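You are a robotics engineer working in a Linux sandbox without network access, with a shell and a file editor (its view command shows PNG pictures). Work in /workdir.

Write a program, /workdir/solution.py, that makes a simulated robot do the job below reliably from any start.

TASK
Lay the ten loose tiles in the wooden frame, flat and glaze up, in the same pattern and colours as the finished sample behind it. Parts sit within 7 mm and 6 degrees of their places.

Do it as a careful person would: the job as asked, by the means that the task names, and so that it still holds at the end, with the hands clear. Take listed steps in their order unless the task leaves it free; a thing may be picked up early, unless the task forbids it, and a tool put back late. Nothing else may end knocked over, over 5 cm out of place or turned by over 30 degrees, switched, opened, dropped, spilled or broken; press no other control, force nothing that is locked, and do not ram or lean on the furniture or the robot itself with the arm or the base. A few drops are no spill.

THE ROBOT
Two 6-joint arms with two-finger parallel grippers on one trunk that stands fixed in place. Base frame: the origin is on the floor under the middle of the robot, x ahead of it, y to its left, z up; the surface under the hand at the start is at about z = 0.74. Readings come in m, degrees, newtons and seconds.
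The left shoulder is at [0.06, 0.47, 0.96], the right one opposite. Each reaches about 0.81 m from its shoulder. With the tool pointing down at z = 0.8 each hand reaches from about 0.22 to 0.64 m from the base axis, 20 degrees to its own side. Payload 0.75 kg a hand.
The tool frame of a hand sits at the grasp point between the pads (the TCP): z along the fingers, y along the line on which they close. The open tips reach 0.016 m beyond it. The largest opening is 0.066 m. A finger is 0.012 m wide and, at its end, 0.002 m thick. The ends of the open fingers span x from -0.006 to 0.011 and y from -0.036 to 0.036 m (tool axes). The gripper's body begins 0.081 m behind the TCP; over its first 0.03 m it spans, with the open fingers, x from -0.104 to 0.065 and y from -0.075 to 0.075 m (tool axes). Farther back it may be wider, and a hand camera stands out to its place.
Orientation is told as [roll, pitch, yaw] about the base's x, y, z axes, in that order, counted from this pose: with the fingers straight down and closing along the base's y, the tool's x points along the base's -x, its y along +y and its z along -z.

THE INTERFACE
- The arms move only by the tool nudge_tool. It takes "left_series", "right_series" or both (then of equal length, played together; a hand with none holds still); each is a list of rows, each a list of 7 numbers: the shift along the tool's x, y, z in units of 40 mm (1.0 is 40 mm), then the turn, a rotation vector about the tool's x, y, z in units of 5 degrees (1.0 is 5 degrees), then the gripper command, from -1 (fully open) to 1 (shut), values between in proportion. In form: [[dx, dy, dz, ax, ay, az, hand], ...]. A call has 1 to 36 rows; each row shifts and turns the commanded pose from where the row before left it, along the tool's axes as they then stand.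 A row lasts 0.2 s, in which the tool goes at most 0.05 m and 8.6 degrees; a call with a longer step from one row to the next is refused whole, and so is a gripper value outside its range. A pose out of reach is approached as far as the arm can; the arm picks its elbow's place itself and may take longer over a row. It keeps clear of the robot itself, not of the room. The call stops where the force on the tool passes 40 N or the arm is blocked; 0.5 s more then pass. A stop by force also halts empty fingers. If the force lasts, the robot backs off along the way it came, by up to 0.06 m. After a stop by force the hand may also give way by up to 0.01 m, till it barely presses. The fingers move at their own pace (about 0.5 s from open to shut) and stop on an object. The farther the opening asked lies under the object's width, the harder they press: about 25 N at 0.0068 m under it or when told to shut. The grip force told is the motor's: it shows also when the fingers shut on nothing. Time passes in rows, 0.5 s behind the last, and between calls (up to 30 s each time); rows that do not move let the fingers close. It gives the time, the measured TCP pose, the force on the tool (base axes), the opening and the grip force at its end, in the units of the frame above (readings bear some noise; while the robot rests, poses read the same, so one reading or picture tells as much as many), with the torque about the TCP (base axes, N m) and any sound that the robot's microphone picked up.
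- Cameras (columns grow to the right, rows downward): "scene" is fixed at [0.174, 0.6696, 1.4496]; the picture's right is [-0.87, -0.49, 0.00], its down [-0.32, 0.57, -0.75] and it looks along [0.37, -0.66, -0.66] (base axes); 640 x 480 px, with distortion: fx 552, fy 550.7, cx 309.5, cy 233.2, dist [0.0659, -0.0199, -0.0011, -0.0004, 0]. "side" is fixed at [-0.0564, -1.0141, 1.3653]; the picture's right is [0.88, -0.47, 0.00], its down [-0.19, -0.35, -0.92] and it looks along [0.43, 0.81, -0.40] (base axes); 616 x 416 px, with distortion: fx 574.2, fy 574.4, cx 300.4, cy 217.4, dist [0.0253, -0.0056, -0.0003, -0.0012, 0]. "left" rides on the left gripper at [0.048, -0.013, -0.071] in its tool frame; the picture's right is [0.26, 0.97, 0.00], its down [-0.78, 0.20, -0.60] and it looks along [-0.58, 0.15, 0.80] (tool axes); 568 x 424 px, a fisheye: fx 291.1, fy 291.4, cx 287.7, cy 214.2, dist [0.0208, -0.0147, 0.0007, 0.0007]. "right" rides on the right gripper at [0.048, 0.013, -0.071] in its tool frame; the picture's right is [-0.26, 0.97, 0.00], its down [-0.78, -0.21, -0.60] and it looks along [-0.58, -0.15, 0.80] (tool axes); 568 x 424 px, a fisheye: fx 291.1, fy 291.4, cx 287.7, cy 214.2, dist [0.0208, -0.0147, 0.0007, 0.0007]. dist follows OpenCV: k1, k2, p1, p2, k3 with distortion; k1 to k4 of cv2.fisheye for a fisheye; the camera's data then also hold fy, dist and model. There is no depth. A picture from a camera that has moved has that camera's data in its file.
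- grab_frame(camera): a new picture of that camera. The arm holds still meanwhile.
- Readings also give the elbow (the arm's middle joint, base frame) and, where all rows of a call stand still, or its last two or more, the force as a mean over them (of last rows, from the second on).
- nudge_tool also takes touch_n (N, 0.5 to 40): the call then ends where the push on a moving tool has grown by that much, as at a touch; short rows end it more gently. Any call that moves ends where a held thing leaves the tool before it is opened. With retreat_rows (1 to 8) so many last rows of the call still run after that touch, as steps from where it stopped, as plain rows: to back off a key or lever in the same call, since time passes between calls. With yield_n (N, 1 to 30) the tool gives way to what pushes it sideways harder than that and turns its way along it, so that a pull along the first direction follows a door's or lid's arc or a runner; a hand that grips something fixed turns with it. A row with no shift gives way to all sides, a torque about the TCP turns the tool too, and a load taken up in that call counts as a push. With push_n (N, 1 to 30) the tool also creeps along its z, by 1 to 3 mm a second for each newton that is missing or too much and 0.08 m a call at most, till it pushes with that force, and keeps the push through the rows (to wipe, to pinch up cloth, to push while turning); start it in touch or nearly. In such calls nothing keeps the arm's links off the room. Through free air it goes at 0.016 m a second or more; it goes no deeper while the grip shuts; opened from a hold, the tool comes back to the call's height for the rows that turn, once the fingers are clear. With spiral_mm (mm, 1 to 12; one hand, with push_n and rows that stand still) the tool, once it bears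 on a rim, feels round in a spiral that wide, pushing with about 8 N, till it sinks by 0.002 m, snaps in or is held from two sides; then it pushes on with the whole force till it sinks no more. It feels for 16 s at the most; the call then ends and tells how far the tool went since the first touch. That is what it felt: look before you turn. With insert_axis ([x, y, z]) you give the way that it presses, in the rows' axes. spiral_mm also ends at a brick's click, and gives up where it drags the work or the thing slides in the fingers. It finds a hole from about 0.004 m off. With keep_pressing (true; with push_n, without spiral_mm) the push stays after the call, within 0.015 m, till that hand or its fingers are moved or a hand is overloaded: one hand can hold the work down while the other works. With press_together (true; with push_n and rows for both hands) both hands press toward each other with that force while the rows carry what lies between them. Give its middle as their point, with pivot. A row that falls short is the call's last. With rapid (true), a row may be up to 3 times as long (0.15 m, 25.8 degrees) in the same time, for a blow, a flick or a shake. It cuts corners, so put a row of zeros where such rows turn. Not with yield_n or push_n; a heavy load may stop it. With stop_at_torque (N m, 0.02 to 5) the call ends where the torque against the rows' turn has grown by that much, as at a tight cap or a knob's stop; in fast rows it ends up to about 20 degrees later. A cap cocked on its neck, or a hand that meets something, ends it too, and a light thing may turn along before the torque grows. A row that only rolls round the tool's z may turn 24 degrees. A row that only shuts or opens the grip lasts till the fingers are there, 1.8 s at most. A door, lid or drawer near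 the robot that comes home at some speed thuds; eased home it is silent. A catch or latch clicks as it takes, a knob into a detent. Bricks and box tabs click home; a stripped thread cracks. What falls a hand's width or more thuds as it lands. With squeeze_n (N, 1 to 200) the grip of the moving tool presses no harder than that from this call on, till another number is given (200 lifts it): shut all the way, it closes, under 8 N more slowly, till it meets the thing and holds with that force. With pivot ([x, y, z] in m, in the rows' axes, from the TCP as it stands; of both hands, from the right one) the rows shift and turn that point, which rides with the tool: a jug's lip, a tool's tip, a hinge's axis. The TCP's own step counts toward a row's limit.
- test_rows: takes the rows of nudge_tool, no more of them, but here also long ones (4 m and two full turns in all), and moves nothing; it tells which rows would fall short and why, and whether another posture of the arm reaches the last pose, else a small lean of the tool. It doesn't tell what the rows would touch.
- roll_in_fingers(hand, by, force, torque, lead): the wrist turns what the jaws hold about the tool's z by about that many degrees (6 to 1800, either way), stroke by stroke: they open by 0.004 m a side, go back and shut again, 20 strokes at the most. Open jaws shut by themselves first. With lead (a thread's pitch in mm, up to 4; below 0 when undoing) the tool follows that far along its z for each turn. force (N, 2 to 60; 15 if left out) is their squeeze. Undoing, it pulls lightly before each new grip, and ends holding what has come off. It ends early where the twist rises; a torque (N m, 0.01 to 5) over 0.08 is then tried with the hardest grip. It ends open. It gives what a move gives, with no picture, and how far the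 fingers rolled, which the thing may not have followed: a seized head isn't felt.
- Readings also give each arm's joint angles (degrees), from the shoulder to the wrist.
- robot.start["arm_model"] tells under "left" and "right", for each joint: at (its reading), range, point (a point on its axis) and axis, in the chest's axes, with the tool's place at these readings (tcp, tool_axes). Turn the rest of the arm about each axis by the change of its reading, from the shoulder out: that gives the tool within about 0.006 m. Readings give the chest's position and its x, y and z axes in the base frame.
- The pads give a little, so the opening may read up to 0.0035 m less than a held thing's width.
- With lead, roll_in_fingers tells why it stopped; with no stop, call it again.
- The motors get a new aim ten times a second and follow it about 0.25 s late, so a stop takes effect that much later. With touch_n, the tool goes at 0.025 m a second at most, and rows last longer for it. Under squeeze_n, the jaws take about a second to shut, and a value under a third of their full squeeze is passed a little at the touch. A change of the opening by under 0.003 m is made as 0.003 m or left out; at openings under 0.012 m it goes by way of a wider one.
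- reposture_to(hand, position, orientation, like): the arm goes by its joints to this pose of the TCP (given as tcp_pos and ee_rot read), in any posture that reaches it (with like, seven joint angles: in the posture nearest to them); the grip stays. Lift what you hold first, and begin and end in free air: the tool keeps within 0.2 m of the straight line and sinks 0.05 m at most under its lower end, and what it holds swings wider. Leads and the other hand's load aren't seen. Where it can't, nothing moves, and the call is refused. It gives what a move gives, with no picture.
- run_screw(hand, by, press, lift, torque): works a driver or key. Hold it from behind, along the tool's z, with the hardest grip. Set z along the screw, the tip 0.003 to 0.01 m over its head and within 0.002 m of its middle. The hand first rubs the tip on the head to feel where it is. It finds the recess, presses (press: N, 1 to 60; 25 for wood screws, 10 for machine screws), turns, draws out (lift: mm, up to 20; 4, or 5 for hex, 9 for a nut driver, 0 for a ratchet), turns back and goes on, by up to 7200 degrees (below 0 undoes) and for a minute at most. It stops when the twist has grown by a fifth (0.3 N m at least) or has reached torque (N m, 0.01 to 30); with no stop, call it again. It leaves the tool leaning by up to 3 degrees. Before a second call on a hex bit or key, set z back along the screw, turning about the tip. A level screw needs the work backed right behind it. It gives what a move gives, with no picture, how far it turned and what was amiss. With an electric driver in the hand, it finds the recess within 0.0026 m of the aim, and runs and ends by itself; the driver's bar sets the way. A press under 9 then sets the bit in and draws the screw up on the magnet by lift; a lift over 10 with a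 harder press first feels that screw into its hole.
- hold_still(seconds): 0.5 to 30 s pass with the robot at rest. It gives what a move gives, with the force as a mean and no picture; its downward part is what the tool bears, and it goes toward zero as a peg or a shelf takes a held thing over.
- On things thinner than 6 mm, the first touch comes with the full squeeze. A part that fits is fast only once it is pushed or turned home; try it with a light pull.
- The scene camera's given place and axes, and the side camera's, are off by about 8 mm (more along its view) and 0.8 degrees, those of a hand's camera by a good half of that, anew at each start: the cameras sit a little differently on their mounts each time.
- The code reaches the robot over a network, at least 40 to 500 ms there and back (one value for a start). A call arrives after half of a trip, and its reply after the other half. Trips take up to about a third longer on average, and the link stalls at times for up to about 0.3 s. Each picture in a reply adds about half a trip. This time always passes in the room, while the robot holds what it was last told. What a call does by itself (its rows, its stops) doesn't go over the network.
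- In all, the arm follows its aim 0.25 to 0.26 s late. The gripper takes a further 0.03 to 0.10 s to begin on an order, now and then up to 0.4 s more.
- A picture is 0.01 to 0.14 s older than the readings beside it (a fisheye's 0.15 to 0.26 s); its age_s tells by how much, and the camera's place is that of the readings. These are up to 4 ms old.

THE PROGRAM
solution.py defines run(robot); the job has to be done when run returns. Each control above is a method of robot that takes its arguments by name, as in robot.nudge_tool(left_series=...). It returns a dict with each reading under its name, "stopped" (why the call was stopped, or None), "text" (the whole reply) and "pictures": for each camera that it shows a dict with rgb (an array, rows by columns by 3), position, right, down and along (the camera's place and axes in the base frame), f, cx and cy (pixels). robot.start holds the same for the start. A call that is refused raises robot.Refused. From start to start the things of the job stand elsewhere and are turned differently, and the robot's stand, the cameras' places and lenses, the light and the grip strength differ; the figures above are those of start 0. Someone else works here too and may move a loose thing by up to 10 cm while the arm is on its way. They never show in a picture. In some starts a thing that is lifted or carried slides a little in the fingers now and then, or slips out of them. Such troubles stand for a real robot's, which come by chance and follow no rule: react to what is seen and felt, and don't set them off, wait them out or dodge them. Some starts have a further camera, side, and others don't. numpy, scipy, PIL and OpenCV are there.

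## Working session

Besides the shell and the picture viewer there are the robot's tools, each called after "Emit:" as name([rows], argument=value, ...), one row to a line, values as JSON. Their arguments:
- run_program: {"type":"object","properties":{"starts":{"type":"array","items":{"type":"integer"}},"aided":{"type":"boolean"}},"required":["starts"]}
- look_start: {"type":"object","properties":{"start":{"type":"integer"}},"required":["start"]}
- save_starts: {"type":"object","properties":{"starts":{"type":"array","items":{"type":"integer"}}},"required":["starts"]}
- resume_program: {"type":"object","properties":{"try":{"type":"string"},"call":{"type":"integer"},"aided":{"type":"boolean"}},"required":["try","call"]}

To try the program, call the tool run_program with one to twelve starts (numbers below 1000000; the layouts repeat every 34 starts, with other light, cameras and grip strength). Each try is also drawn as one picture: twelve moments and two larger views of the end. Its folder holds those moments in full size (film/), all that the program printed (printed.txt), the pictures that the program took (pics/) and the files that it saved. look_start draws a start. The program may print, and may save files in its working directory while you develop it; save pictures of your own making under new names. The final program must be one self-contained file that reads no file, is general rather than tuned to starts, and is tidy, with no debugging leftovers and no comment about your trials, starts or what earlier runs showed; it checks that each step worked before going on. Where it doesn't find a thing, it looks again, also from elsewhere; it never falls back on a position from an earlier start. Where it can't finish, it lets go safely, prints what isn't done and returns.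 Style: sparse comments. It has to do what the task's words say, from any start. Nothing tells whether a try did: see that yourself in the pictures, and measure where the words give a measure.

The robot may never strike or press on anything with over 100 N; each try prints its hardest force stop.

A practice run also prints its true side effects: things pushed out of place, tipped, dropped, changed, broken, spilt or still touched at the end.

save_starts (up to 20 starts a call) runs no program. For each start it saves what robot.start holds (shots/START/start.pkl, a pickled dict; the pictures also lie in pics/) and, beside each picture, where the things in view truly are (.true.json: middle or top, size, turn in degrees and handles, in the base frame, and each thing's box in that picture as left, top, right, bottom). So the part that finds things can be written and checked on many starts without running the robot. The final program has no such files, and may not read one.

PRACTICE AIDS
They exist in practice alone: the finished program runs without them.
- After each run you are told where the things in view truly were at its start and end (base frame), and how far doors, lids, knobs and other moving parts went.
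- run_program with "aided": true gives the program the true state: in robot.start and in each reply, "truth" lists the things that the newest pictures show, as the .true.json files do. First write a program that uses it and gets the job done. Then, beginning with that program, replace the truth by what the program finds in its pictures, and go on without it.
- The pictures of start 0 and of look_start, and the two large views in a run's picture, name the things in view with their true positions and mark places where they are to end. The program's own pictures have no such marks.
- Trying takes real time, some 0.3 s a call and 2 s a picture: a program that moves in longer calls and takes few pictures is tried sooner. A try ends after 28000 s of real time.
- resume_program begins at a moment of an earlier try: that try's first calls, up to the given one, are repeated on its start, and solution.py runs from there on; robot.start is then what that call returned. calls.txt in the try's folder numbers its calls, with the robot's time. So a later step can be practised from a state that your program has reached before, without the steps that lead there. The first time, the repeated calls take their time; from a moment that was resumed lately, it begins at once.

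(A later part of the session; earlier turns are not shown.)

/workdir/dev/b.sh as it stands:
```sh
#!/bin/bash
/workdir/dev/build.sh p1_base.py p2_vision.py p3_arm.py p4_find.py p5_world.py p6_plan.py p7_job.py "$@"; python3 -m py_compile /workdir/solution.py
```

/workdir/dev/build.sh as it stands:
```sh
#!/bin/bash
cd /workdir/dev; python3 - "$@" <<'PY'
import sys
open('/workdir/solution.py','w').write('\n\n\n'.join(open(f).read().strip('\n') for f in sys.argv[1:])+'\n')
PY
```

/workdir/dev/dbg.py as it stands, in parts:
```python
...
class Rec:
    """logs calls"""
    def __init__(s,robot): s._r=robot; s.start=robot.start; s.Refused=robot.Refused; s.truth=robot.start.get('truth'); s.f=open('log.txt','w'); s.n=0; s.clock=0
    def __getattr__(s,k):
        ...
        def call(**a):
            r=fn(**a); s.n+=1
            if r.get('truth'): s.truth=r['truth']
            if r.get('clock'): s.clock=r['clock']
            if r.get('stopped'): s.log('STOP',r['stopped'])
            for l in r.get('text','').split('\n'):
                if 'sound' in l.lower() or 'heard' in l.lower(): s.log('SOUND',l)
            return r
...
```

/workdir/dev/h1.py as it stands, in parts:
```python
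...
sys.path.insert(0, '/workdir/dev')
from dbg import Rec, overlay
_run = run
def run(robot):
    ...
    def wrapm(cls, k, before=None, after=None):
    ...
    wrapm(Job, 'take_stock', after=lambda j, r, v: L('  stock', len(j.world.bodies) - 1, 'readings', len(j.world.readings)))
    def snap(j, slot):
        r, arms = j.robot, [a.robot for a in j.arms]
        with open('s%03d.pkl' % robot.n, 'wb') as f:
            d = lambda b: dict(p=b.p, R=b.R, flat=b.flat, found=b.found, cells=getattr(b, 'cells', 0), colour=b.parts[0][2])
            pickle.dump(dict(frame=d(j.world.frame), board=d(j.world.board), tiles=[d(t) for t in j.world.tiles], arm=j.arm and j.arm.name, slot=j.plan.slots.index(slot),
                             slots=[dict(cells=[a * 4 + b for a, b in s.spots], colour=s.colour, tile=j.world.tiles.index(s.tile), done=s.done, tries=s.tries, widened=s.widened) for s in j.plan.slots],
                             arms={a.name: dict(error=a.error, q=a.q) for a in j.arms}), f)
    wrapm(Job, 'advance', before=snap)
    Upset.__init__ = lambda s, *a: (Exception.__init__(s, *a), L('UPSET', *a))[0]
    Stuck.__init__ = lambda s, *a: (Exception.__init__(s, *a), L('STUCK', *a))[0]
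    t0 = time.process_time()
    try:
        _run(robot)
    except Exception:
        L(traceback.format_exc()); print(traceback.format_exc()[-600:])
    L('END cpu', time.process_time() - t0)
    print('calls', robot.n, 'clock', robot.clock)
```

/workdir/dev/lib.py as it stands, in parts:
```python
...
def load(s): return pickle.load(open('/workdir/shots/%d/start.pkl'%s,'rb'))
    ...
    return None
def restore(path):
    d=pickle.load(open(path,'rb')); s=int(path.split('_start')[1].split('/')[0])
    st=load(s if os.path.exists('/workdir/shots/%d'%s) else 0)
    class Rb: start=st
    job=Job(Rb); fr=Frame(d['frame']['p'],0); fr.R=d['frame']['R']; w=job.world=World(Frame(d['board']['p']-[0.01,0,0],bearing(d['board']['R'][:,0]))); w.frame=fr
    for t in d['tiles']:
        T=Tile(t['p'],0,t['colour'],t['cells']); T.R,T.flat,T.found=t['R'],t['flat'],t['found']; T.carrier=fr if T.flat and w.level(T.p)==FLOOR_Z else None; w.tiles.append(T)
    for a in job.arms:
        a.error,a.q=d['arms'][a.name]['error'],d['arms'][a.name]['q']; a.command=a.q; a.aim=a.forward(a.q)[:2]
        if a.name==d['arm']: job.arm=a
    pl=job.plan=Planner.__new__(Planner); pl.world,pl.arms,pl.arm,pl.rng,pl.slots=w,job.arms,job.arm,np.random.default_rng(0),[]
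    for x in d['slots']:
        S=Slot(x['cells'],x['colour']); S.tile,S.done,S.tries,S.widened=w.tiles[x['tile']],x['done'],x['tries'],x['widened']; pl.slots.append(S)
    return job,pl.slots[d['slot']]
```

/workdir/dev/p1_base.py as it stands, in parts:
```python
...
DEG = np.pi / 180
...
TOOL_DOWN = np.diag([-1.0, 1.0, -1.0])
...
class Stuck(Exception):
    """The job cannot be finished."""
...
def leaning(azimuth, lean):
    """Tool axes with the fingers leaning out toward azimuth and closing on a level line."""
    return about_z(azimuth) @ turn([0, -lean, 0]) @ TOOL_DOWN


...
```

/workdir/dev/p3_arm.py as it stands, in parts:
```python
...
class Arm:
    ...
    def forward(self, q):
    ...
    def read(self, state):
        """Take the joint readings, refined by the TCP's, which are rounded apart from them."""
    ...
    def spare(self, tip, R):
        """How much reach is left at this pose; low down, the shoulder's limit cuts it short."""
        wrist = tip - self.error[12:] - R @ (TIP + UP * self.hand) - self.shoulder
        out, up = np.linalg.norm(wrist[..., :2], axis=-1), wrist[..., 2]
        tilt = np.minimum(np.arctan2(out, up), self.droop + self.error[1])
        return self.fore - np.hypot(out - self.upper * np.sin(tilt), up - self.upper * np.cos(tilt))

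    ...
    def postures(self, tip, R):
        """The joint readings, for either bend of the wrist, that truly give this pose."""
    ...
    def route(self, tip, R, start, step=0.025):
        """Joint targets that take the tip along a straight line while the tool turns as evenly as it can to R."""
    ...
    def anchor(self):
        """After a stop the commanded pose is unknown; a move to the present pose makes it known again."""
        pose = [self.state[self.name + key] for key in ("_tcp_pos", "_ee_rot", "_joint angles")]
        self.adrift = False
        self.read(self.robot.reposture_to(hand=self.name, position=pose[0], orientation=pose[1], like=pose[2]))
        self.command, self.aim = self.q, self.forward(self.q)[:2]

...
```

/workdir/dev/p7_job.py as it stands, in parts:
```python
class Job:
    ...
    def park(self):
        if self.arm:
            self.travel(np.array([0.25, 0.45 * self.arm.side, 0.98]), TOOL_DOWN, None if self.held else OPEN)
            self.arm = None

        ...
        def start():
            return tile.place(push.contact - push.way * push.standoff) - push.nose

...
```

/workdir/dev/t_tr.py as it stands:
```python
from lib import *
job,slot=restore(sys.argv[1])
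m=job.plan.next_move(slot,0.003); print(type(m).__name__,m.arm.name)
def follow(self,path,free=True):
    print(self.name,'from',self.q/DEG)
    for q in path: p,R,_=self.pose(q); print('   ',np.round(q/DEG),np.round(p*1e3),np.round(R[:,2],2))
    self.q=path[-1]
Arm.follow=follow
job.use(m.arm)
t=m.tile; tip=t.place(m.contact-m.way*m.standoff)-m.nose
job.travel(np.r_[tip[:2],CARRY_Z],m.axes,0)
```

```bash
cd /workdir/dev && python3 - <<'EOF'
s=open('dbg.py').read()
s=s.replace("s.n=0; s.clock=0","s.n=0; s.clock=0; s.g=open('replies.txt','w')")
s=s.replace("r=fn(**a); s.n+=1","""r=fn(**a); s.n+=1
            print('#%d'%s.n,k,{x:(len(y) if 'series' in x else y) for x,y in a.items()},'' if k=='grab_frame' else r.get('text','').replace('\\n',' | '),file=s.g,flush=True)""")
s+='''
def dump(obj,path,G):
    class P(pickle.Pickler):
        def persistent_id(s,o):
            if isinstance(o,type) and o.__name__ in('Job','World','Planner','Arm','Friction','Body','Tile','Frame','Slot','View'): return o.__name__
            if isinstance(o,Rec): return 'robot'
            if isinstance(o,G['View']): return 'none'
            if isinstance(o,dict) and 'pictures' in o and o['pictures']: return ('state',{k:v for k,v in o.items() if k!='pictures'})
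    with open(path,'wb') as f: P(f).dump(obj)
def undump(path,G,robot):
    class U(pickle.Unpickler):
        def persistent_load(s,k): return k[1] if isinstance(k,tuple) else robot if k=='robot' else None if k=='none' else G[k]
    return U(open(path,'rb')).load()
'''
open('dbg.py','w').write(s)
s=open('h1.py').read()
a=s.index("    def snap(j, slot):"); b=s.index("    wrapm(Job, 'advance'")
s=s[:a]+"    def snap(j, slot): dump((j, slot), 's%03d.pkl' % robot.n, globals())\n"+s[b:]
s=s.replace("import Rec, overlay","import Rec, overlay, dump, undump\nRESUME = None")
s=s.replace("    t0 = time.process_time()\n","""    t0 = time.process_time()
    if RESUME:
        old = undump('/workdir/runs/%s/s%03d.pkl' % RESUME[:2], globals(), robot)[0]; robot.n = RESUME[1]
        def init(j, r): j.__dict__.update(old.__dict__); S['job'] = j
        Job.__init__, Job.run = init, Job.lay_tiles
        if len(RESUME) > 2:
            def cut(j, s):
                if robot.n > RESUME[2]: raise Stuck('cut')
            wrapm(Job, 'advance', before=cut)
""")
open('h1.py','w').write(s)
s=open('lib.py').read()
s=s.replace("def restore(path):","def restore(path):\n    from dbg import undump\n    return undump(path,globals(),None)\ndef restore_old(path):")
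open('lib.py','w').write(s)
EOF
sed -i 's/restore(/restore_old(/' t_tr.py; python3 t_tr.py /workdir/runs/010_start0/s122.pkl | head -40
```

```text
Push right
left from [  42.84   58.4    51.58  135.79  -41.67 -113.  ]
    [  43.   58.   52.  136.  -42. -113.] [631.  87. 804.] [ 0.69 -0.02 -0.72]
    [  43.   58.   52.  136.  -42. -113.] [631.  87. 804.] [ 0.69 -0.02 -0.72]
    [  43.   52.   63.  130.  -38. -106.] [615. 103. 812.] [ 0.7  -0.02 -0.71]
    [ 43.  46.  73. 124. -34. -99.] [598. 119. 820.] [ 0.71 -0.02 -0.7 ]
    [ 43.  41.  82. 118. -31. -92.] [582. 135. 827.] [ 0.72 -0.04 -0.69]
    [ 42.  36.  91. 112. -28. -86.] [565. 151. 835.] [ 0.73 -0.06 -0.69]
    [ 42.  32.  98. 106. -25. -79.] [548. 166. 842.] [ 0.73 -0.09 -0.68]
    [ 41.  27. 105. 100. -22. -73.] [532. 182. 850.] [ 0.72 -0.12 -0.68]
    [ 40.  22. 111.  94. -19. -68.] [515. 198. 858.] [ 0.72 -0.15 -0.68]
    [ 38.  18. 117.  88. -16. -62.] [499. 214. 865.] [ 0.71 -0.18 -0.68]
    [ 36.  13. 123.  82. -12. -57.] [482. 229. 873.] [ 0.69 -0.22 -0.68]
    [ 34.   8. 128.  76.  -8. -52.] [466. 245. 880.] [ 0.67 -0.26 -0.69]
    [ 31.   4. 132.  70.  -3. -47.] [449. 261. 888.] [ 0.65 -0.3  -0.7 ]
    [ 27.  -1. 135.  64.   2. -42.] [432. 277. 896.] [ 0.61 -0.34 -0.71]
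    [ 23.  -5. 138.  58.  10. -38.] [416. 292. 903.] [ 0.57 -0.38 -0.73]
    [ 18.  -9. 139.  52.  18. -34.] [399. 308. 911.] [ 0.52 -0.42 -0.75]
    [ 14. -13. 139.  46.  27. -29.] [383. 324. 919.] [ 0.45 -0.44 -0.77]
    [  9. -15. 139.  40.  36. -25.] [366. 340. 926.] [ 0.38 -0.45 -0.81]
    [  6. -18. 137.  34.  44. -20.] [350. 356. 934.] [ 0.31 -0.44 -0.84]
    [  4. -20. 136.  28.  52. -15.] [333. 371. 942.] [ 0.24 -0.4  -0.88]
    [  3. -22. 134.  22.  59. -11.] [316. 387. 949.] [ 0.17 -0.35 -0.92]
    [  3. -24. 133.  16.  65.  -6.] [300. 403. 957.] [ 0.12 -0.28 -0.95]
    [  4. -26. 132.  10.  70.  -2.] [283. 418. 965.] [ 0.07 -0.2  -0.98]
    [  5. -28. 131.   4.  75.   2.] [267. 434. 972.] [ 0.03 -0.1  -0.99]
    [  7. -30. 131.  -2.  79.   6.] [250. 450. 980.] [ 0. -0. -1.]
right from [  1.89 -31.22 132.26   5.63  78.93   8.6 ]
    [  2. -31. 132.   6.  79.   9.] [ 248. -450.  978.] [ 0.    0.01 -1.  ]
    [  2. -31. 132.   6.  79.   9.] [ 248. -450.  978.] [ 0.    0.01 -1.  ]
    [  6. -29. 132.   6.  75.  11.] [ 264. -434.  971.] [ 0.03  0.01 -1.  ]
    [ 10. -26. 131.   6.  71.  13.] [ 280. -417.  963.] [ 0.07  0.02 -1.  ]
    [ 13. -23. 131.   6.  66.  15.] [ 296. -401.  956.] [ 0.1   0.04 -0.99]
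    [ 15. -20. 130.   6.  62.  16.] [ 312. -384.  949.] [ 0.13  0.05 -0.99]
    [ 18. -17. 129.   6.  58.  17.] [ 328. -367.  942.] [ 0.16  0.07 -0.98]
    [ 20. -14. 127.   6.  54.  17.] [ 344. -351.  934.] [ 0.19  0.09 -0.98]
    [ 21. -10. 126.   6.  50.  17.] [ 360. -334.  927.] [ 0.22  0.11 -0.97]
    [ 23.  -7. 124.   6.  47.  17.] [ 376. -318.  920.] [ 0.25  0.13 -0.96]
    [ 24.  -3. 122.   6.  43.  17.] [ 392. -301.  912.] [ 0.27  0.15 -0.95]
    [ 25.  -0. 120.   6.  40.  17.] [ 408. -285.  905.] [ 0.3   0.17 -0.94]
```

```bash
cd /workdir/dev && cat > e5.py <<'EOF'
import sys, pickle
sys.path.insert(0, '/workdir/dev')
from dbg import Rec
def run(robot):
    robot = Rec(robot)
    d = pickle.load(open('/workdir/runs/010_start0/s122.pkl', 'rb'))
    st = pickle.load(open('/workdir/shots/0/start.pkl', 'rb'))
    now = robot.start; robot.start = st
    job = Job(robot); arm = job.arm = job.arms[0]
    arm.error, arm.q = d['arms']['left']['error'], d['arms']['left']['q']
    arm.state = robot.hold_still(seconds=0.5); arm.read(arm.state); arm.anchor()
    job.park()
    print(arm.state['text'][:700]); print(arm.q / DEG, arm.command / DEG)
EOF
./b.sh e5.py
```

```text
(no output)
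```

Emit:
resume_program(try="010_start0", call=122)

```text
start 0: the program ran to its end; ended at 181 s after 3 calls; force stops 0; side effects: none; picture: runs/011_start0/film.png
truly, at the start (base frame, m): oblong tile middle [0.465, 0.245, 0.757], turned -87.0 degrees; square tile middle [0.5, 0.36, 0.757], turned -85.0 degrees; oblong tile middle [0.55, -0.225, 0.757], turned -92.0 degrees; oblong tile middle [0.635, 0.245, 0.757], turned -93.0 degrees; oblong tile middle [0.635, -0.225, 0.757], turned -88.0 degrees; oblong tile middle [0.465, -0.225, 0.757], turned -86.0 degrees; oblong tile middle [0.563, 0.227, 0.757], turned -85.0 degrees; square tile middle [0.61, 0.362, 0.757], turned 53.0 degrees; square tile middle [0.595, -0.34, 0.757], turned -87.0 degrees; square tile middle [0.495, -0.317, 0.757], turned 95.0 degrees; wooden frame middle [0.545, 0.01, 0.761], turned -90.0 degrees; tile kit board middle [0.555, 0.01, 0.746], turned -90.0 degrees
truly, at the end (base frame, m): oblong tile middle [0.465, 0.245, 0.757], turned -87.0 degrees; square tile middle [0.5, 0.36, 0.757], turned -85.0 degrees; oblong tile middle [0.55, -0.225, 0.757], turned -92.0 degrees; oblong tile middle [0.635, 0.245, 0.757], turned -93.0 degrees; oblong tile middle [0.635, -0.225, 0.757], turned -88.0 degrees; oblong tile middle [0.465, -0.225, 0.757], turned -86.0 degrees; oblong tile middle [0.563, 0.227, 0.757], turned -85.0 degrees; square tile middle [0.621, 0.086, 0.769], turned 90.0 degrees; square tile middle [0.621, -0.02, 0.769], turned -92.0 degrees; square tile middle [0.495, -0.317, 0.757], turned 95.0 degrees
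clock: 180.6
left_tcp_pos: [0.2521, 0.4537, 0.99]
left_ee_rot: [1.9, -0.2, -1.7]
left_ft_force: [0.9, -0.3, -3.2]
left_torque: [-0.06, -0.16, -0.02]
left_finger_gap: 0.066
left_finger_force: 0.0
left_joint angles: [6.8, -30.6, 0.0, 131.9, -2.0, 78.8, 5.5]
left_elbow: [-0.0411, 0.4818, 1.2489]
right_tcp_pos: [0.2472, -0.445, 0.9902]
right_ee_rot: [5.5, 1.0, -7.9]
right_ft_force: [0.4, 0.2, -0.2]
right_torque: [-0.01, -0.04, -0.02]
right_finger_gap: 0.066
right_finger_force: 0.1
right_joint angles: [1.6, -31.5, 0.0, 132.7, 5.7, 79.1, 8.4]
right_elbow: [-0.046, -0.473, 1.2471]
left joints allow a turn about the tool's z of: [180.0, -170.0]
chest position: [0.0001, 0.0001, 0.9601]
chest axes: [[
[  6.84458732 -30.60185331 131.91449235  -1.95779573  78.74922418
   5.49036505] [  7.22047582 -30.79292147 130.97793021  -2.50283057  79.35805291
   5.97550156]
```

```bash
cd /workdir/dev && python3 - <<'EOF'
s=open('h1.py').read()
a=s.index("        if len(RESUME) > 2:"); b=s.index("    try:\n        _run")
s=s[:a]+"""    def cut(j, s):
        if robot.n > CUT: raise Stuck('cut')
    wrapm(Job, 'advance', before=cut)
"""+s[b:]
s=s.replace("RESUME = None","RESUME, CUT = None, 9999")
open('h1.py','w').write(s)
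EOF
echo "CUT = 125" > o.py; ./b.sh h1.py o.py
```

```text
(no output)
```

Emit:
run_program(starts=[0], aided=true)

```text
start 0: the program ran to its end; ended at 249 s after 138 calls; force stops 0; side effects: none; picture: runs/012_start0/film.png
truly, at the start (base frame, m): oblong tile middle [0.465, 0.245, 0.757], turned -87.0 degrees; square tile middle [0.5, 0.36, 0.757], turned -85.0 degrees; oblong tile middle [0.55, -0.225, 0.757], turned -92.0 degrees; oblong tile middle [0.635, 0.245, 0.757], turned -93.0 degrees; oblong tile middle [0.635, -0.225, 0.757], turned -88.0 degrees; oblong tile middle [0.465, -0.225, 0.757], turned -86.0 degrees; oblong tile middle [0.563, 0.227, 0.757], turned -85.0 degrees; square tile middle [0.61, 0.362, 0.757], turned 53.0 degrees; square tile middle [0.595, -0.34, 0.757], turned -87.0 degrees; square tile middle [0.495, -0.317, 0.757], turned 95.0 degrees; wooden frame middle [0.545, 0.01, 0.761], turned -90.0 degrees; tile kit board middle [0.555, 0.01, 0.746], turned -90.0 degrees
truly, at the end (base frame, m): oblong tile middle [0.465, 0.245, 0.757], turned -87.0 degrees; square tile middle [0.5, 0.36, 0.757], turned -85.0 degrees; oblong tile middle [0.55, -0.225, 0.757], turned -92.0 degrees; oblong tile middle [0.635, 0.245, 0.757], turned -93.0 degrees; oblong tile middle [0.635, -0.225, 0.757], turned -88.0 degrees; oblong tile middle [0.465, -0.225, 0.757], turned -86.0 degrees; oblong tile middle [0.563, 0.227, 0.757], turned -85.0 degrees; square tile middle [0.61, 0.362, 0.757], turned 53.0 degrees; square tile middle [0.619, -0.015, 0.769], turned -86.0 degrees; square tile middle [0.495, -0.317, 0.757], turned 95.0 degrees
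Stopped, as cut. Not laid: the yellow tile at row 1, column 1; the yellow tile at row 1, column 4; the white tile at row 1, column 2; the green tile at row 2, column 3; the white tile at row 2, column 1; the green tile at row 3, column 2; the white tile at row 3, column 4; the green tile at row 4, column 1; the blue tile at row 4, column 3.
calls 138 clock 248.8
```

```bash
cd /workdir/runs/012_start0; grep -v "  look\|  landing\|^   " log.txt | cut -c1-150 | tail -8; grep -o "^#1[123][0-9] nudge_tool {[^}]*}\|left_joint angles: [^|]*" replies.txt | tail -32 | paste - - | cut -c1-200
```

```text
[123 214s]   -> B1#1(74.3,-24.7,5.0 y3.7 t0.0 fit0.20/44) true+(-0.3,-0.3,0.0 y0.3 t0)
[123 214s] PICK left Y1#6(64.7,353.6,-7.0 y53.7 t0.0 fit0.70/6) true+(0.3,-1.6,0.0 y-0.7 t0) az-36 lean47 cost 0.3 pt [0.0, 0.0, 0.0] open 66.0
[131 231s] UPSET something has moved
[131 231s] RECOVER
[133 233s] SEARCH Y1#6(65.6,353.9,-7.0 y53.2 t0.0 fit0.06/17)LOST true+(-0.6,-1.9,0.0 y-0.2 t0)
[137 243s]   -> Y1#6(64.4,354.4,-7.0 y53.5 t0.0 fit0.06/17) true+(0.6,-2.4,0.0 y-0.5 t0)
[137 243s] STUCK cut
[138 249s] END cpu 21.95
#113 nudge_tool {'right_series': 2}	left_joint angles: [6.9, -30.4, 0.0, 131.9, -1.5, 78.6, 5.4] 
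#115 nudge_tool {'right_series': 8}	left_joint angles: [6.9, -30.4, 0.0, 131.9, -1.5, 78.6, 5.4] 
#116 nudge_tool {'right_series': 6}	left_joint angles: [6.9, -30.4, 0.0, 132.0, -1.5, 78.6, 5.4] 
#118 nudge_tool {'right_series': 5}	left_joint angles: [6.9, -30.5, 0.0, 132.0, -1.5, 78.7, 5.4] 
#120 nudge_tool {'right_series': 13}	left_joint angles: [6.9, -30.5, 0.0, 132.0, -1.5, 78.7, 5.4] 
#122 nudge_tool {'right_series': 13}	left_joint angles: [6.9, -30.5, 0.0, 132.0, -1.5, 78.7, 5.4] 
#124 nudge_tool {'right_series': 22}	left_joint angles: [6.9, -30.5, 0.0, 132.0, -1.5, 78.7, 5.4] 
#125 nudge_tool {'left_series': 20}	left_joint angles: [4.1, 35.5, 0.0, 101.1, 84.1, 24.8, -109.6] 
#127 nudge_tool {'left_series': 5}	left_joint angles: [3.5, 40.1, 0.0, 99.5, 90.2, 25.5, -117.4] 
#128 nudge_tool {'left_series': 3}	left_joint angles: [3.2, 40.7, 0.0, 99.1, 90.3, 25.6, -117.7] 
#129 nudge_tool {'left_series': 2}	left_joint angles: [3.1, 40.6, 0.0, 99.4, 90.5, 25.6, -117.9] 
#130 nudge_tool {'left_series': 3}	left_joint angles: [3.0, 42.3, 0.0, 98.8, 91.7, 25.6, -119.2] 
#132 nudge_tool {'left_series': 5}	left_joint angles: [2.9, 35.8, 0.0, 102.2, 91.3, 25.7, -118.7] 
#134 nudge_tool {'left_series': 20}	left_joint angles: [12.9, 37.4, 0.0, 62.3, -2.7, 75.8, 11.7] 
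#136 nudge_tool {'left_series': 14}	left_joint angles: [2.7, 41.5, 0.0, 60.1, 12.8, 73.9, -72.2] 
#138 nudge_tool {'left_series': 19}	left_joint angles: [6.7, -30.6, 0.0, 131.9, -1.7, 78.2, 5.6] 
```

```bash
cd /workdir/dev && cat > e6.py <<'EOF'
import sys, pickle
sys.path.insert(0, '/workdir/dev')
from dbg import Rec
def run(robot):
    robot = Rec(robot); L = robot.log
    job = Job(robot)
    for a in job.arms[::-1]:
        job.arm = a; job.park()
    arm = job.arm = job.arms[0]; rng = np.random.default_rng(0); bad = 0; n = 0
    for i in range(70):
        if i % 4 == 3: tip, R = np.array([0.25, 0.45, 0.98]), TOOL_DOWN
        else: tip, R = np.array([rng.uniform(0.42, 0.62), rng.uniform(-0.03, 0.36), 0.84]), leaning(rng.uniform(-110, 30) * DEG, rng.uniform(20, 47) * DEG)
        if arm.spare(tip, R) < 0.01 or not arm.postures(tip, R): continue
        q0 = arm.q; path = arm.route(tip, R, arm.q); n += 1
        try: arm.follow(path, False)
        except Upset as e: L('upset', e)
        d = np.abs(arm.q - path[-1]).max() / DEG
        L(i, 'rows', len(path), 'q5', np.round([q0[4] / DEG, np.abs(np.array(path)[:, 4]).min() / DEG, path[-1][4] / DEG]), 'miss', d)
        if d > 3:
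            bad += 1
            L('   from', q0 / DEG, 'to', path[-1] / DEG, 'got', arm.q / DEG); L('   ', [l for l in arm.state['text'].split('\n') if not l.startswith(('left_', 'right_', 'chest', 'clock'))], arm.state['stopped'], list(arm.state))
            arm.anchor()
    print(n, bad)
EOF
./b.sh e6.py
```

```text
(no output)
```

Emit:
run_program(starts=[0], aided=true)

```text
start 0: the program ran to its end; ended at 232 s after 64 calls; force stops 0; side effects: none; picture: runs/013_start0/film.png
truly, at the start (base frame, m): oblong tile middle [0.465, 0.245, 0.757], turned -87.0 degrees; square tile middle [0.5, 0.36, 0.757], turned -85.0 degrees; oblong tile middle [0.55, -0.225, 0.757], turned -92.0 degrees; oblong tile middle [0.635, 0.245, 0.757], turned -93.0 degrees; oblong tile middle [0.635, -0.225, 0.757], turned -88.0 degrees; oblong tile middle [0.465, -0.225, 0.757], turned -86.0 degrees; oblong tile middle [0.563, 0.227, 0.757], turned -85.0 degrees; square tile middle [0.61, 0.362, 0.757], turned 53.0 degrees; square tile middle [0.595, -0.34, 0.757], turned -87.0 degrees; square tile middle [0.495, -0.317, 0.757], turned 95.0 degrees; wooden frame middle [0.545, 0.01, 0.761], turned -90.0 degrees; tile kit board middle [0.555, 0.01, 0.746], turned -90.0 degrees
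truly, at the end (base frame, m): oblong tile middle [0.465, 0.245, 0.757], turned -87.0 degrees; square tile middle [0.5, 0.36, 0.757], turned -85.0 degrees; oblong tile middle [0.55, -0.225, 0.757], turned -92.0 degrees; oblong tile middle [0.635, 0.245, 0.757], turned -93.0 degrees; oblong tile middle [0.635, -0.225, 0.757], turned -88.0 degrees; oblong tile middle [0.465, -0.225, 0.757], turned -86.0 degrees; oblong tile middle [0.563, 0.227, 0.757], turned -85.0 degrees; square tile middle [0.61, 0.362, 0.757], turned 53.0 degrees; square tile middle [0.595, -0.34, 0.757], turned -87.0 degrees; square tile middle [0.495, -0.317, 0.757], turned 95.0 degrees; wooden frame middle [0.545, 0.01, 0.761], turned -90.0 degrees; tile kit board middle [0.555, 0.01, 0.746], turned -90.0 degrees; finished sample middle [0.825, 0.01, 0.868], turned -90.0 degrees
62 0
```

```bash
cd /workdir/runs/013_start0; cut -c1-420 log.txt
```

```text
[3 12s] 1 rows 16 q5 [79.0, 14.0, 14.0] miss 2.3
[4 15s] 2 rows 10 q5 [14.0, 14.0, 39.0] miss 0.98
[5 19s] 3 rows 14 q5 [38.0, 40.0, 79.0] miss 0.91
[6 24s] 5 rows 19 q5 [79.0, 45.0, 50.0] miss 0.69
[7 28s] 6 rows 17 q5 [50.0, 23.0, 39.0] miss 0.24
[8 33s] 7 rows 20 q5 [39.0, 38.0, 79.0] miss 0.87
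[9 38s] 8 rows 19 q5 [79.0, 52.0, 69.0] miss 0.94
[10 40s] 9 rows 9 q5 [69.0, 29.0, 29.0] miss 0.58
[11 42s] 10 rows 6 q5 [29.0, 20.0, 20.0] miss 2.27
[12 46s] 11 rows 13 q5 [20.0, 23.0, 79.0] miss 0.83
[13 49s] 12 rows 14 q5 [79.0, 38.0, 38.0] miss 1.26
[14 52s] 13 rows 9 q5 [38.0, 35.0, 38.0] miss 0.59
[15 56s] 14 rows 16 q5 [38.0, 27.0, 51.0] miss 1.1
[16 60s] 15 rows 14 q5 [51.0, 45.0, 79.0] miss 1.09
[17 63s] 16 rows 12 q5 [79.0, 27.0, 27.0] miss 0.62
[18 67s] 18 rows 17 q5 [27.0, 23.0, 52.0] miss 0.86
[19 71s] 19 rows 14 q5 [52.0, 50.0, 79.0] miss 1.29
[20 76s] 20 rows 20 q5 [79.0, 47.0, 60.0] miss 0.62
[21 79s] 21 rows 8 q5 [60.0, 48.0, 48.0] miss 0.76
[22 82s] 22 rows 10 q5 [49.0, 3.0, -29.0] miss 1.18
[23 87s] 23 rows 21 q5 [-29.0, 1.0, 79.0] miss 0.81
[24 90s] 24 rows 13 q5 [79.0, 26.0, 26.0] miss 1.62
[25 95s] 25 rows 18 q5 [26.0, 16.0, 35.0] miss 0.94
[26 98s] 26 rows 12 q5 [35.0, 14.0, 15.0] miss 0.57
[27 103s] 27 rows 19 q5 [15.0, 17.0, 79.0] miss 1.0
[28 107s] 28 rows 14 q5 [79.0, 13.0, 15.0] miss 0.68
[29 108s] 29 rows 4 q5 [15.0, 23.0, 45.0] miss 0.55
[30 110s] 30 rows 3 q5 [45.0, 46.0, 47.0] miss 0.6
[31 114s] 31 rows 15 q5 [46.0, 41.0, 79.0] miss 0.81
[32 117s] 32 rows 14 q5 [79.0, 27.0, 29.0] miss 0.95
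[33 121s] 33 rows 12 q5 [28.0, 30.0, 47.0] miss 0.43
[34 123s] 34 rows 8 q5 [47.0, 1.0, -13.0] miss 0.88
[35 127s] 35 rows 16 q5 [-13.0, 2.0, 79.0] miss 1.03
[36 130s] 36 rows 12 q5 [79.0, 30.0, 30.0] miss 1.17
[37 134s] 39 rows 12 q5 [30.0, 33.0, 79.0] miss 0.87
[38 138s] 40 rows 17 q5 [79.0, 51.0, 60.0] miss 0.76
[39 139s] 41 rows 3 q5 [60.0, 60.0, 64.0] miss 0.21
[40 142s] 42 rows 5 q5 [63.0, 25.0, 25.0] miss 0.75
[41 147s] 43 rows 18 q5 [25.0, 26.0, 79.0] miss 0.8
[42 151s] 44 rows 18 q5 [79.0, 45.0, 50.0] miss 0.53
[43 156s] 45 rows 18 q5 [50.0, 31.0, 56.0] miss 0.83
[44 157s] 46 rows 3 q5 [56.0, 48.0, 48.0] miss 0.88
[45 162s] 47 rows 17 q5 [48.0, 47.0, 79.0] miss 0.8
[46 166s] 48 rows 16 q5 [79.0, 57.0, 74.0] miss 0.88
[47 167s] 49 rows 2 q5 [73.0, 70.0, 70.0] miss 0.95
[48 169s] 50 rows 5 q5 [70.0, 34.0, 34.0] miss 0.79
[49 173s] 51 rows 14 q5 [34.0, 32.0, 79.0] miss 1.11
[50 177s] 53 rows 17 q5 [79.0, 3.0, 4.0] miss 1.27
[51 179s] 54 rows 7 q5 [4.0, 9.0, 42.0] miss 0.65
[52 184s] 55 rows 21 q5 [42.0, 36.0, 79.0] miss 0.95
[53 189s] 56 rows 19 q5 [79.0, 31.0, 35.0] miss 0.39
[54 192s] 57 rows 13 q5 [35.0, 1.0, -62.0] miss 0.55
[55 196s] 58 rows 13 q5 [-62.0, 32.0, -32.0] miss 0.9
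[56 200s] 59 rows 16 q5 [-32.0, 0.0, 79.0] miss 0.96
[57 205s] 61 rows 22 q5 [78.0, 23.0, 25.0] miss 0.56
[58 208s] 62 rows 7 q5 [25.0, 29.0, 52.0] miss 1.03
[59 212s] 63 rows 17 q5 [52.0, 45.0, 79.0] miss 0.64
[60 215s] 65 rows 13 q5 [79.0, 43.0, 46.0] miss 0.71
[61 218s] 66 rows 10 q5 [45.0, 44.0, 51.0] miss 0.59
[62 223s] 67 rows 20 q5 [50.0, 48.0, 79.0] miss 0.8
[63 227s] 68 rows 16 q5 [79.0, 53.0, 58.0] miss 0.8
[64 232s] 69 rows 21 q5 [57.0, 31.0, 54.0] miss 0.65
```

```bash
cd /workdir/dev && python3 - <<'EOF'
s=open('e6.py').read()
s=s.replace("if i % 4 == 3","if i % 2 == 1").replace("rng.uniform(0.42, 0.62), rng.uniform(-0.03, 0.36), 0.84]), leaning(rng.uniform(-110, 30) * DEG, rng.uniform(20, 47) * DEG)","rng.uniform(0.55, 0.64), rng.uniform(0.05, 0.12), 0.82]), leaning(rng.uniform(-10, 10) * DEG, rng.uniform(40, 50) * DEG)")
s=s.replace("        L(i, 'rows'","        if d > 3: L(i, 'rows'").replace("range(70)","range(90)")
s=s.replace("        q0 = arm.q;","        if i % 2 == 0:\n            q = min(arm.postures(tip, R), key=lambda q: q[4]); p, Q = arm.forward(q)[:2]; r7 = np.insert(q, 2, 0) / DEG\n            arm.state = robot.reposture_to(hand='left', position=p.tolist(), orientation=Rotation.from_matrix(Q @ TOOL_DOWN).as_euler('xyz', degrees=True).tolist(), like=r7.tolist()); arm.read(arm.state); arm.command, arm.aim = q, (p, Q); L('rep', (arm.q - q) / DEG) if i < 10 else 0; continue\n        q0 = arm.q;")
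open('e7.py','w').write(s)
EOF
./b.sh e7.py
```

```text
(no output)
```

Emit:
run_program(starts=[0], aided=true)

```text
start 0: the program ran to its end; ended at 356 s after 87 calls; force stops 0; side effects: none; picture: runs/014_start0/film.png
truly, at the start (base frame, m): oblong tile middle [0.465, 0.245, 0.757], turned -87.0 degrees; square tile middle [0.5, 0.36, 0.757], turned -85.0 degrees; oblong tile middle [0.55, -0.225, 0.757], turned -92.0 degrees; oblong tile middle [0.635, 0.245, 0.757], turned -93.0 degrees; oblong tile middle [0.635, -0.225, 0.757], turned -88.0 degrees; oblong tile middle [0.465, -0.225, 0.757], turned -86.0 degrees; oblong tile middle [0.563, 0.227, 0.757], turned -85.0 degrees; square tile middle [0.61, 0.362, 0.757], turned 53.0 degrees; square tile middle [0.595, -0.34, 0.757], turned -87.0 degrees; square tile middle [0.495, -0.317, 0.757], turned 95.0 degrees; wooden frame middle [0.545, 0.01, 0.761], turned -90.0 degrees; tile kit board middle [0.555, 0.01, 0.746], turned -90.0 degrees
truly, at the end (base frame, m): oblong tile middle [0.465, 0.245, 0.757], turned -87.0 degrees; square tile middle [0.5, 0.36, 0.757], turned -85.0 degrees; oblong tile middle [0.55, -0.225, 0.757], turned -92.0 degrees; oblong tile middle [0.635, 0.245, 0.757], turned -93.0 degrees; oblong tile middle [0.635, -0.225, 0.757], turned -88.0 degrees; oblong tile middle [0.465, -0.225, 0.757], turned -86.0 degrees; oblong tile middle [0.563, 0.227, 0.757], turned -85.0 degrees; square tile middle [0.61, 0.362, 0.757], turned 53.0 degrees; square tile middle [0.595, -0.34, 0.757], turned -87.0 degrees; square tile middle [0.495, -0.317, 0.757], turned 95.0 degrees
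45 0
```

```bash
cd /workdir/runs/014_start0; cut -c1-620 log.txt | head -40
```

```text
[3 12s] rep [-0.15, 0.35, 1.06, -0.24, 0.31, 0.45]
[5 21s] rep [-0.1, 0.32, 1.03, 0.16, 0.42, -0.12]
[7 30s] rep [-0.09, 0.45, 0.79, 0.06, 0.12, 0.17]
[10 39s] rep [-0.04, 0.42, 0.85, 0.16, 0.12, -0.25]
```

```bash
cd /workdir/runs; cat /workdir/dev/e4.py; head -c 1500 009_start0/printed.txt; echo; sed -n 121,126p 010_start0/calls.txt; sed -n 5p 014_start0/replies.txt | cut -c1-1200; sed -n 6p 014_start0/replies.txt | cut -c1-1200
```

```text
def run(robot):
    a=Arm(robot,'right'); a.MARGIN=np.array([5,-20,5,5,5,5])*DEG; R=leaning(0,47*DEG)
    print(a.upper,a.fore,a.pivots*1e3)
    a.follow(a.route(np.array([0.55,-0.04,0.80]),R,a.q))
    for x in(0.59,0.60,0.61,0.62,0.63,0.635,0.64,0.645):
        t=np.array([x,-0.04,0.795]); path=a.route(t,R,a.q,0.005); a.follow(path,False)
        print(x,'goal',np.round(path[-1][:3]/DEG,1),'cmd',np.round(a.command[:3]/DEG,1),'got',np.round(a.q[:3]/DEG,1),np.round((a.tip-t)*1e3,1),a.state['stopped'])
    t=np.array([0.55,-0.04,0.82]); a.follow(a.route(t,R,a.q),False); print(np.round((a.tip-t)*1e3,1),np.round((a.q-a.command)/DEG,1))
    q=a.q; a.anchor(); print(np.round((a.q-q)/DEG,2),a.state['stopped'])
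    for t in([0.5,-0.2,0.85],[0.55,-0.04,0.82]):
        a.follow(a.route(np.array(t),R,a.q),False); print(np.round((a.tip-t)*1e3,1),np.round((a.q-a.command)/DEG,1))
0.3058834581993606 0.2999480621707698 [[  60.1 -469.9  912. ]
 [  60.1 -469.9  960.1]
 [ 139.1 -371.1 1238.6]
 [ 263.9 -215.1 1247.3]
 [ 326.3 -137.1 1251.6]
 [ 325.1 -137.8 1146.9]]
0.59 goal [48.6 61.2 49. ] cmd [48.5 61.2 49. ] got [48.6 61.3 48.5] [-0.9  0.4  0.3] None
0.6 goal [47.9 63.2 44.9] cmd [47.8 63.2 44.9] got [47.8 63.3 44.3] [-0.7  0.1  0.8] None
0.61 goal [47.1 65.5 40.1] cmd [47.  65.6 40.1] got [47.2 66.  38.9] [-0.4  1.   0.5] None
0.62 goal [46.4 68.4 34.4] cmd [46.3 68.4 34.4] got [46.4 69.  32.8] [-0.5  0.9  0.2] None
0.63 goal [45.7 72.3 26.5] cmd [45.6 72.3 26.5] got [46.  70.  29.2] [-3.7  1.8  9.4] None
0.635 goal [45.4 75.3 20.3] cmd [45.3 75.4 20.2] got [45.8 70.1 28.5] [-6.6  1.5 12.2] None
0.64 goal [45.  78.5 14. ] cmd [44.9 78.6 14. ] got [45.4 70.1 29.3] [-8.7 -0.4  8.2] None
0.645 goal [44.5 78.7 14. ] cmd [44.4 78.7 14. ] got [44.9 70.1 29. ] [-7.4  0.6 11.7] None
[-8.7  0.2 -0.7] [ 0.5 -0.   2.  -0.2 -0.6  1.1]
[-0.01  0.45  0.21  0.19  0.   -0.19] None
[-1.7 -2.  -5.7] [ 0.1  1.3  0.2 -0.7 -0.   0.8]
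[-2.  -2.7 -4.4] [-0.1 -0.   0.7 -0.3 -0.   0.3]

121 172.5 s nudge_tool
122 172.6 s grab_frame
123 176.6 s nudge_tool
124 183.1 s nudge_tool
125 183.2 s grab_frame
126 184.6 s nudge_tool
#5 reposture_to {'hand': 'left', 'position': [0.6183070832231227, 0.113710889124694, 0.8378496996412791], 'orientation': [-2.0032439399123304e-09, -47.294965611106775, 2.132715515604955], 'like': [41.330461042199154, 52.46092622299371, 0.0, 61.57959877665982, 128.5671161056232, -40.24079751681662, -103.54736641762867]} clock: 20.7 | left_tcp_pos: [0.6148, 0.1167, 0.8274] | left_ee_rot: [0.9, -46.3, 1.3] | left_ft_force: [-5.4, 6.4, 1.0] | left_torque: [-0.07, -0.1, -0.16] | left_finger_gap: 0.066 | left_finger_force: 0.1 | left_joint angles: [41.2, 52.8, 0.0, 62.6, 128.7, -39.8, -103.7] | left_elbow: [0.267, 0.2891, 1.094] | right_tcp_pos: [0.2579, -0.4496, 0.9934] | right_ee_rot: [0.7, -0.2, 0.0] | right_ft_force: [1.3, 1.1, 0.7] | right_torque: [0.03, 0.07, 0.01] | right_finger_gap: 0.066 | right_finger_force: 0.1 | right_joint angles: [5.2, -29.6, 0.0, 130.6, 0.7, 78.8, 5.0] | right_elbow: [-0.0361, -0.4789, 1.25] | chest position: [0.0001, 0.0001, 0.9601] | chest axes: [[1.0, 0.0, 0.0], [0.0, 1.0, 0.0], [0.0, 0.0, 1.0]]
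#6 nudge_tool {'left_series': 23} clock: 25.9 | left_tcp_pos: [0.2587, 0.4518, 0.9926] | left_ee_rot: [0.2, 0.2, 0.0] | left_ft_force: [-0.4, 0.5, -3.1] | left_torque: [-0.11, -0.19, -0.02] | left_finger_gap: 0.066 | left_finger_force: 0.0 | left_joint angles: [5.4, -29.1, 0.0, 130.4, -0.2, 79.0, 5.4] | left_elbow: [-0.0331, 0.479, 1.2511] | right_tcp_pos: [0.2579, -0.4496, 0.9933] | right_ee_rot: [0.7, -0.2, 0.0] | right_ft_force: [1.2, -0.2, -0.2] | right_torque: [0.02, 0.05, 0.0] | right_finger_gap: 0.066 | right_finger_force: 0.0 | right_joint angles: [5.1, -29.6, 0.0, 130.6, 0.7, 78.8, 5.0] | right_elbow: [-0.0361, -0.4789, 1.25] | left joints allow a turn about the tool's z of: [180.0, -170.0] | chest position: [0.0001, 0.0001, 0.9601] | chest axes: [[1.0, 0.0, 0.0], [0.0, 1.0, 0.0], [0.0, 0.0, 1.0]]
```

```bash
cd /workdir/runs; grep -n "LOST" 012_start0/log.txt | cut -c1-160; python3 - <<'EOF'
import cv2,numpy as np
fs=['012_start0/v131.jpg','010_start0/v251.jpg','010_start0/v105.jpg','012_start0/v117.jpg']
ims=[cv2.imread(f) for f in fs]; print([None if i is None else i.shape for i in ims])
ims=[i if i is not None else np.zeros((424,568,3),np.uint8) for i in ims]
cv2.imwrite('/workdir/view/a.png',np.vstack([np.hstack(ims[:2]),np.hstack(ims[2:])]))
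EOF
```

```text
65:[68 123s]   look r fit 0.61 tip [13.6, -25.3, 37.9] B1#1(47.8,-24.5,5.0 y-3.8 t0.0 fit0.47/25)LOST true+(26.2,-4.5,0.0 y-8.2 t0)
68:[70 125s] SEARCH B1#1(47.7,-24.5,5.0 y-3.8 t0.0 fit0.47/25)LOST true+(26.3,-4.5,0.0 y-8.2 t0)
88:[117 204s]   look r fit 0.56 tip [79.4, -54.1, 37.1] B1#1(74.6,-46.9,5.0 y88.0 t0.0 fit0.20/44)LOST true+(-0.6,21.9,0.0 y6.0 t0)
91:[119 206s] SEARCH B1#1(74.4,-46.9,5.0 y88.0 t0.0 fit0.20/44)LOST true+(-0.4,21.9,0.0 y6.0 t0)
98:[131 231s]   look l fit 0.58 tip [64.8, 353.2, -7.9] Y1#6(65.6,353.4,-7.0 y53.2 t0.0 fit0.06/17)LOST true+(-0.6,-1.4,0.0 y-0.2 t0)
101:[133 233s] SEARCH Y1#6(65.6,353.9,-7.0 y53.2 t0.0 fit0.06/17)LOST true+(-0.6,-1.9,0.0 y-0.2 t0)
[(424, 568, 3), (424, 568, 3), (424, 568, 3), (424, 568, 3)]
```

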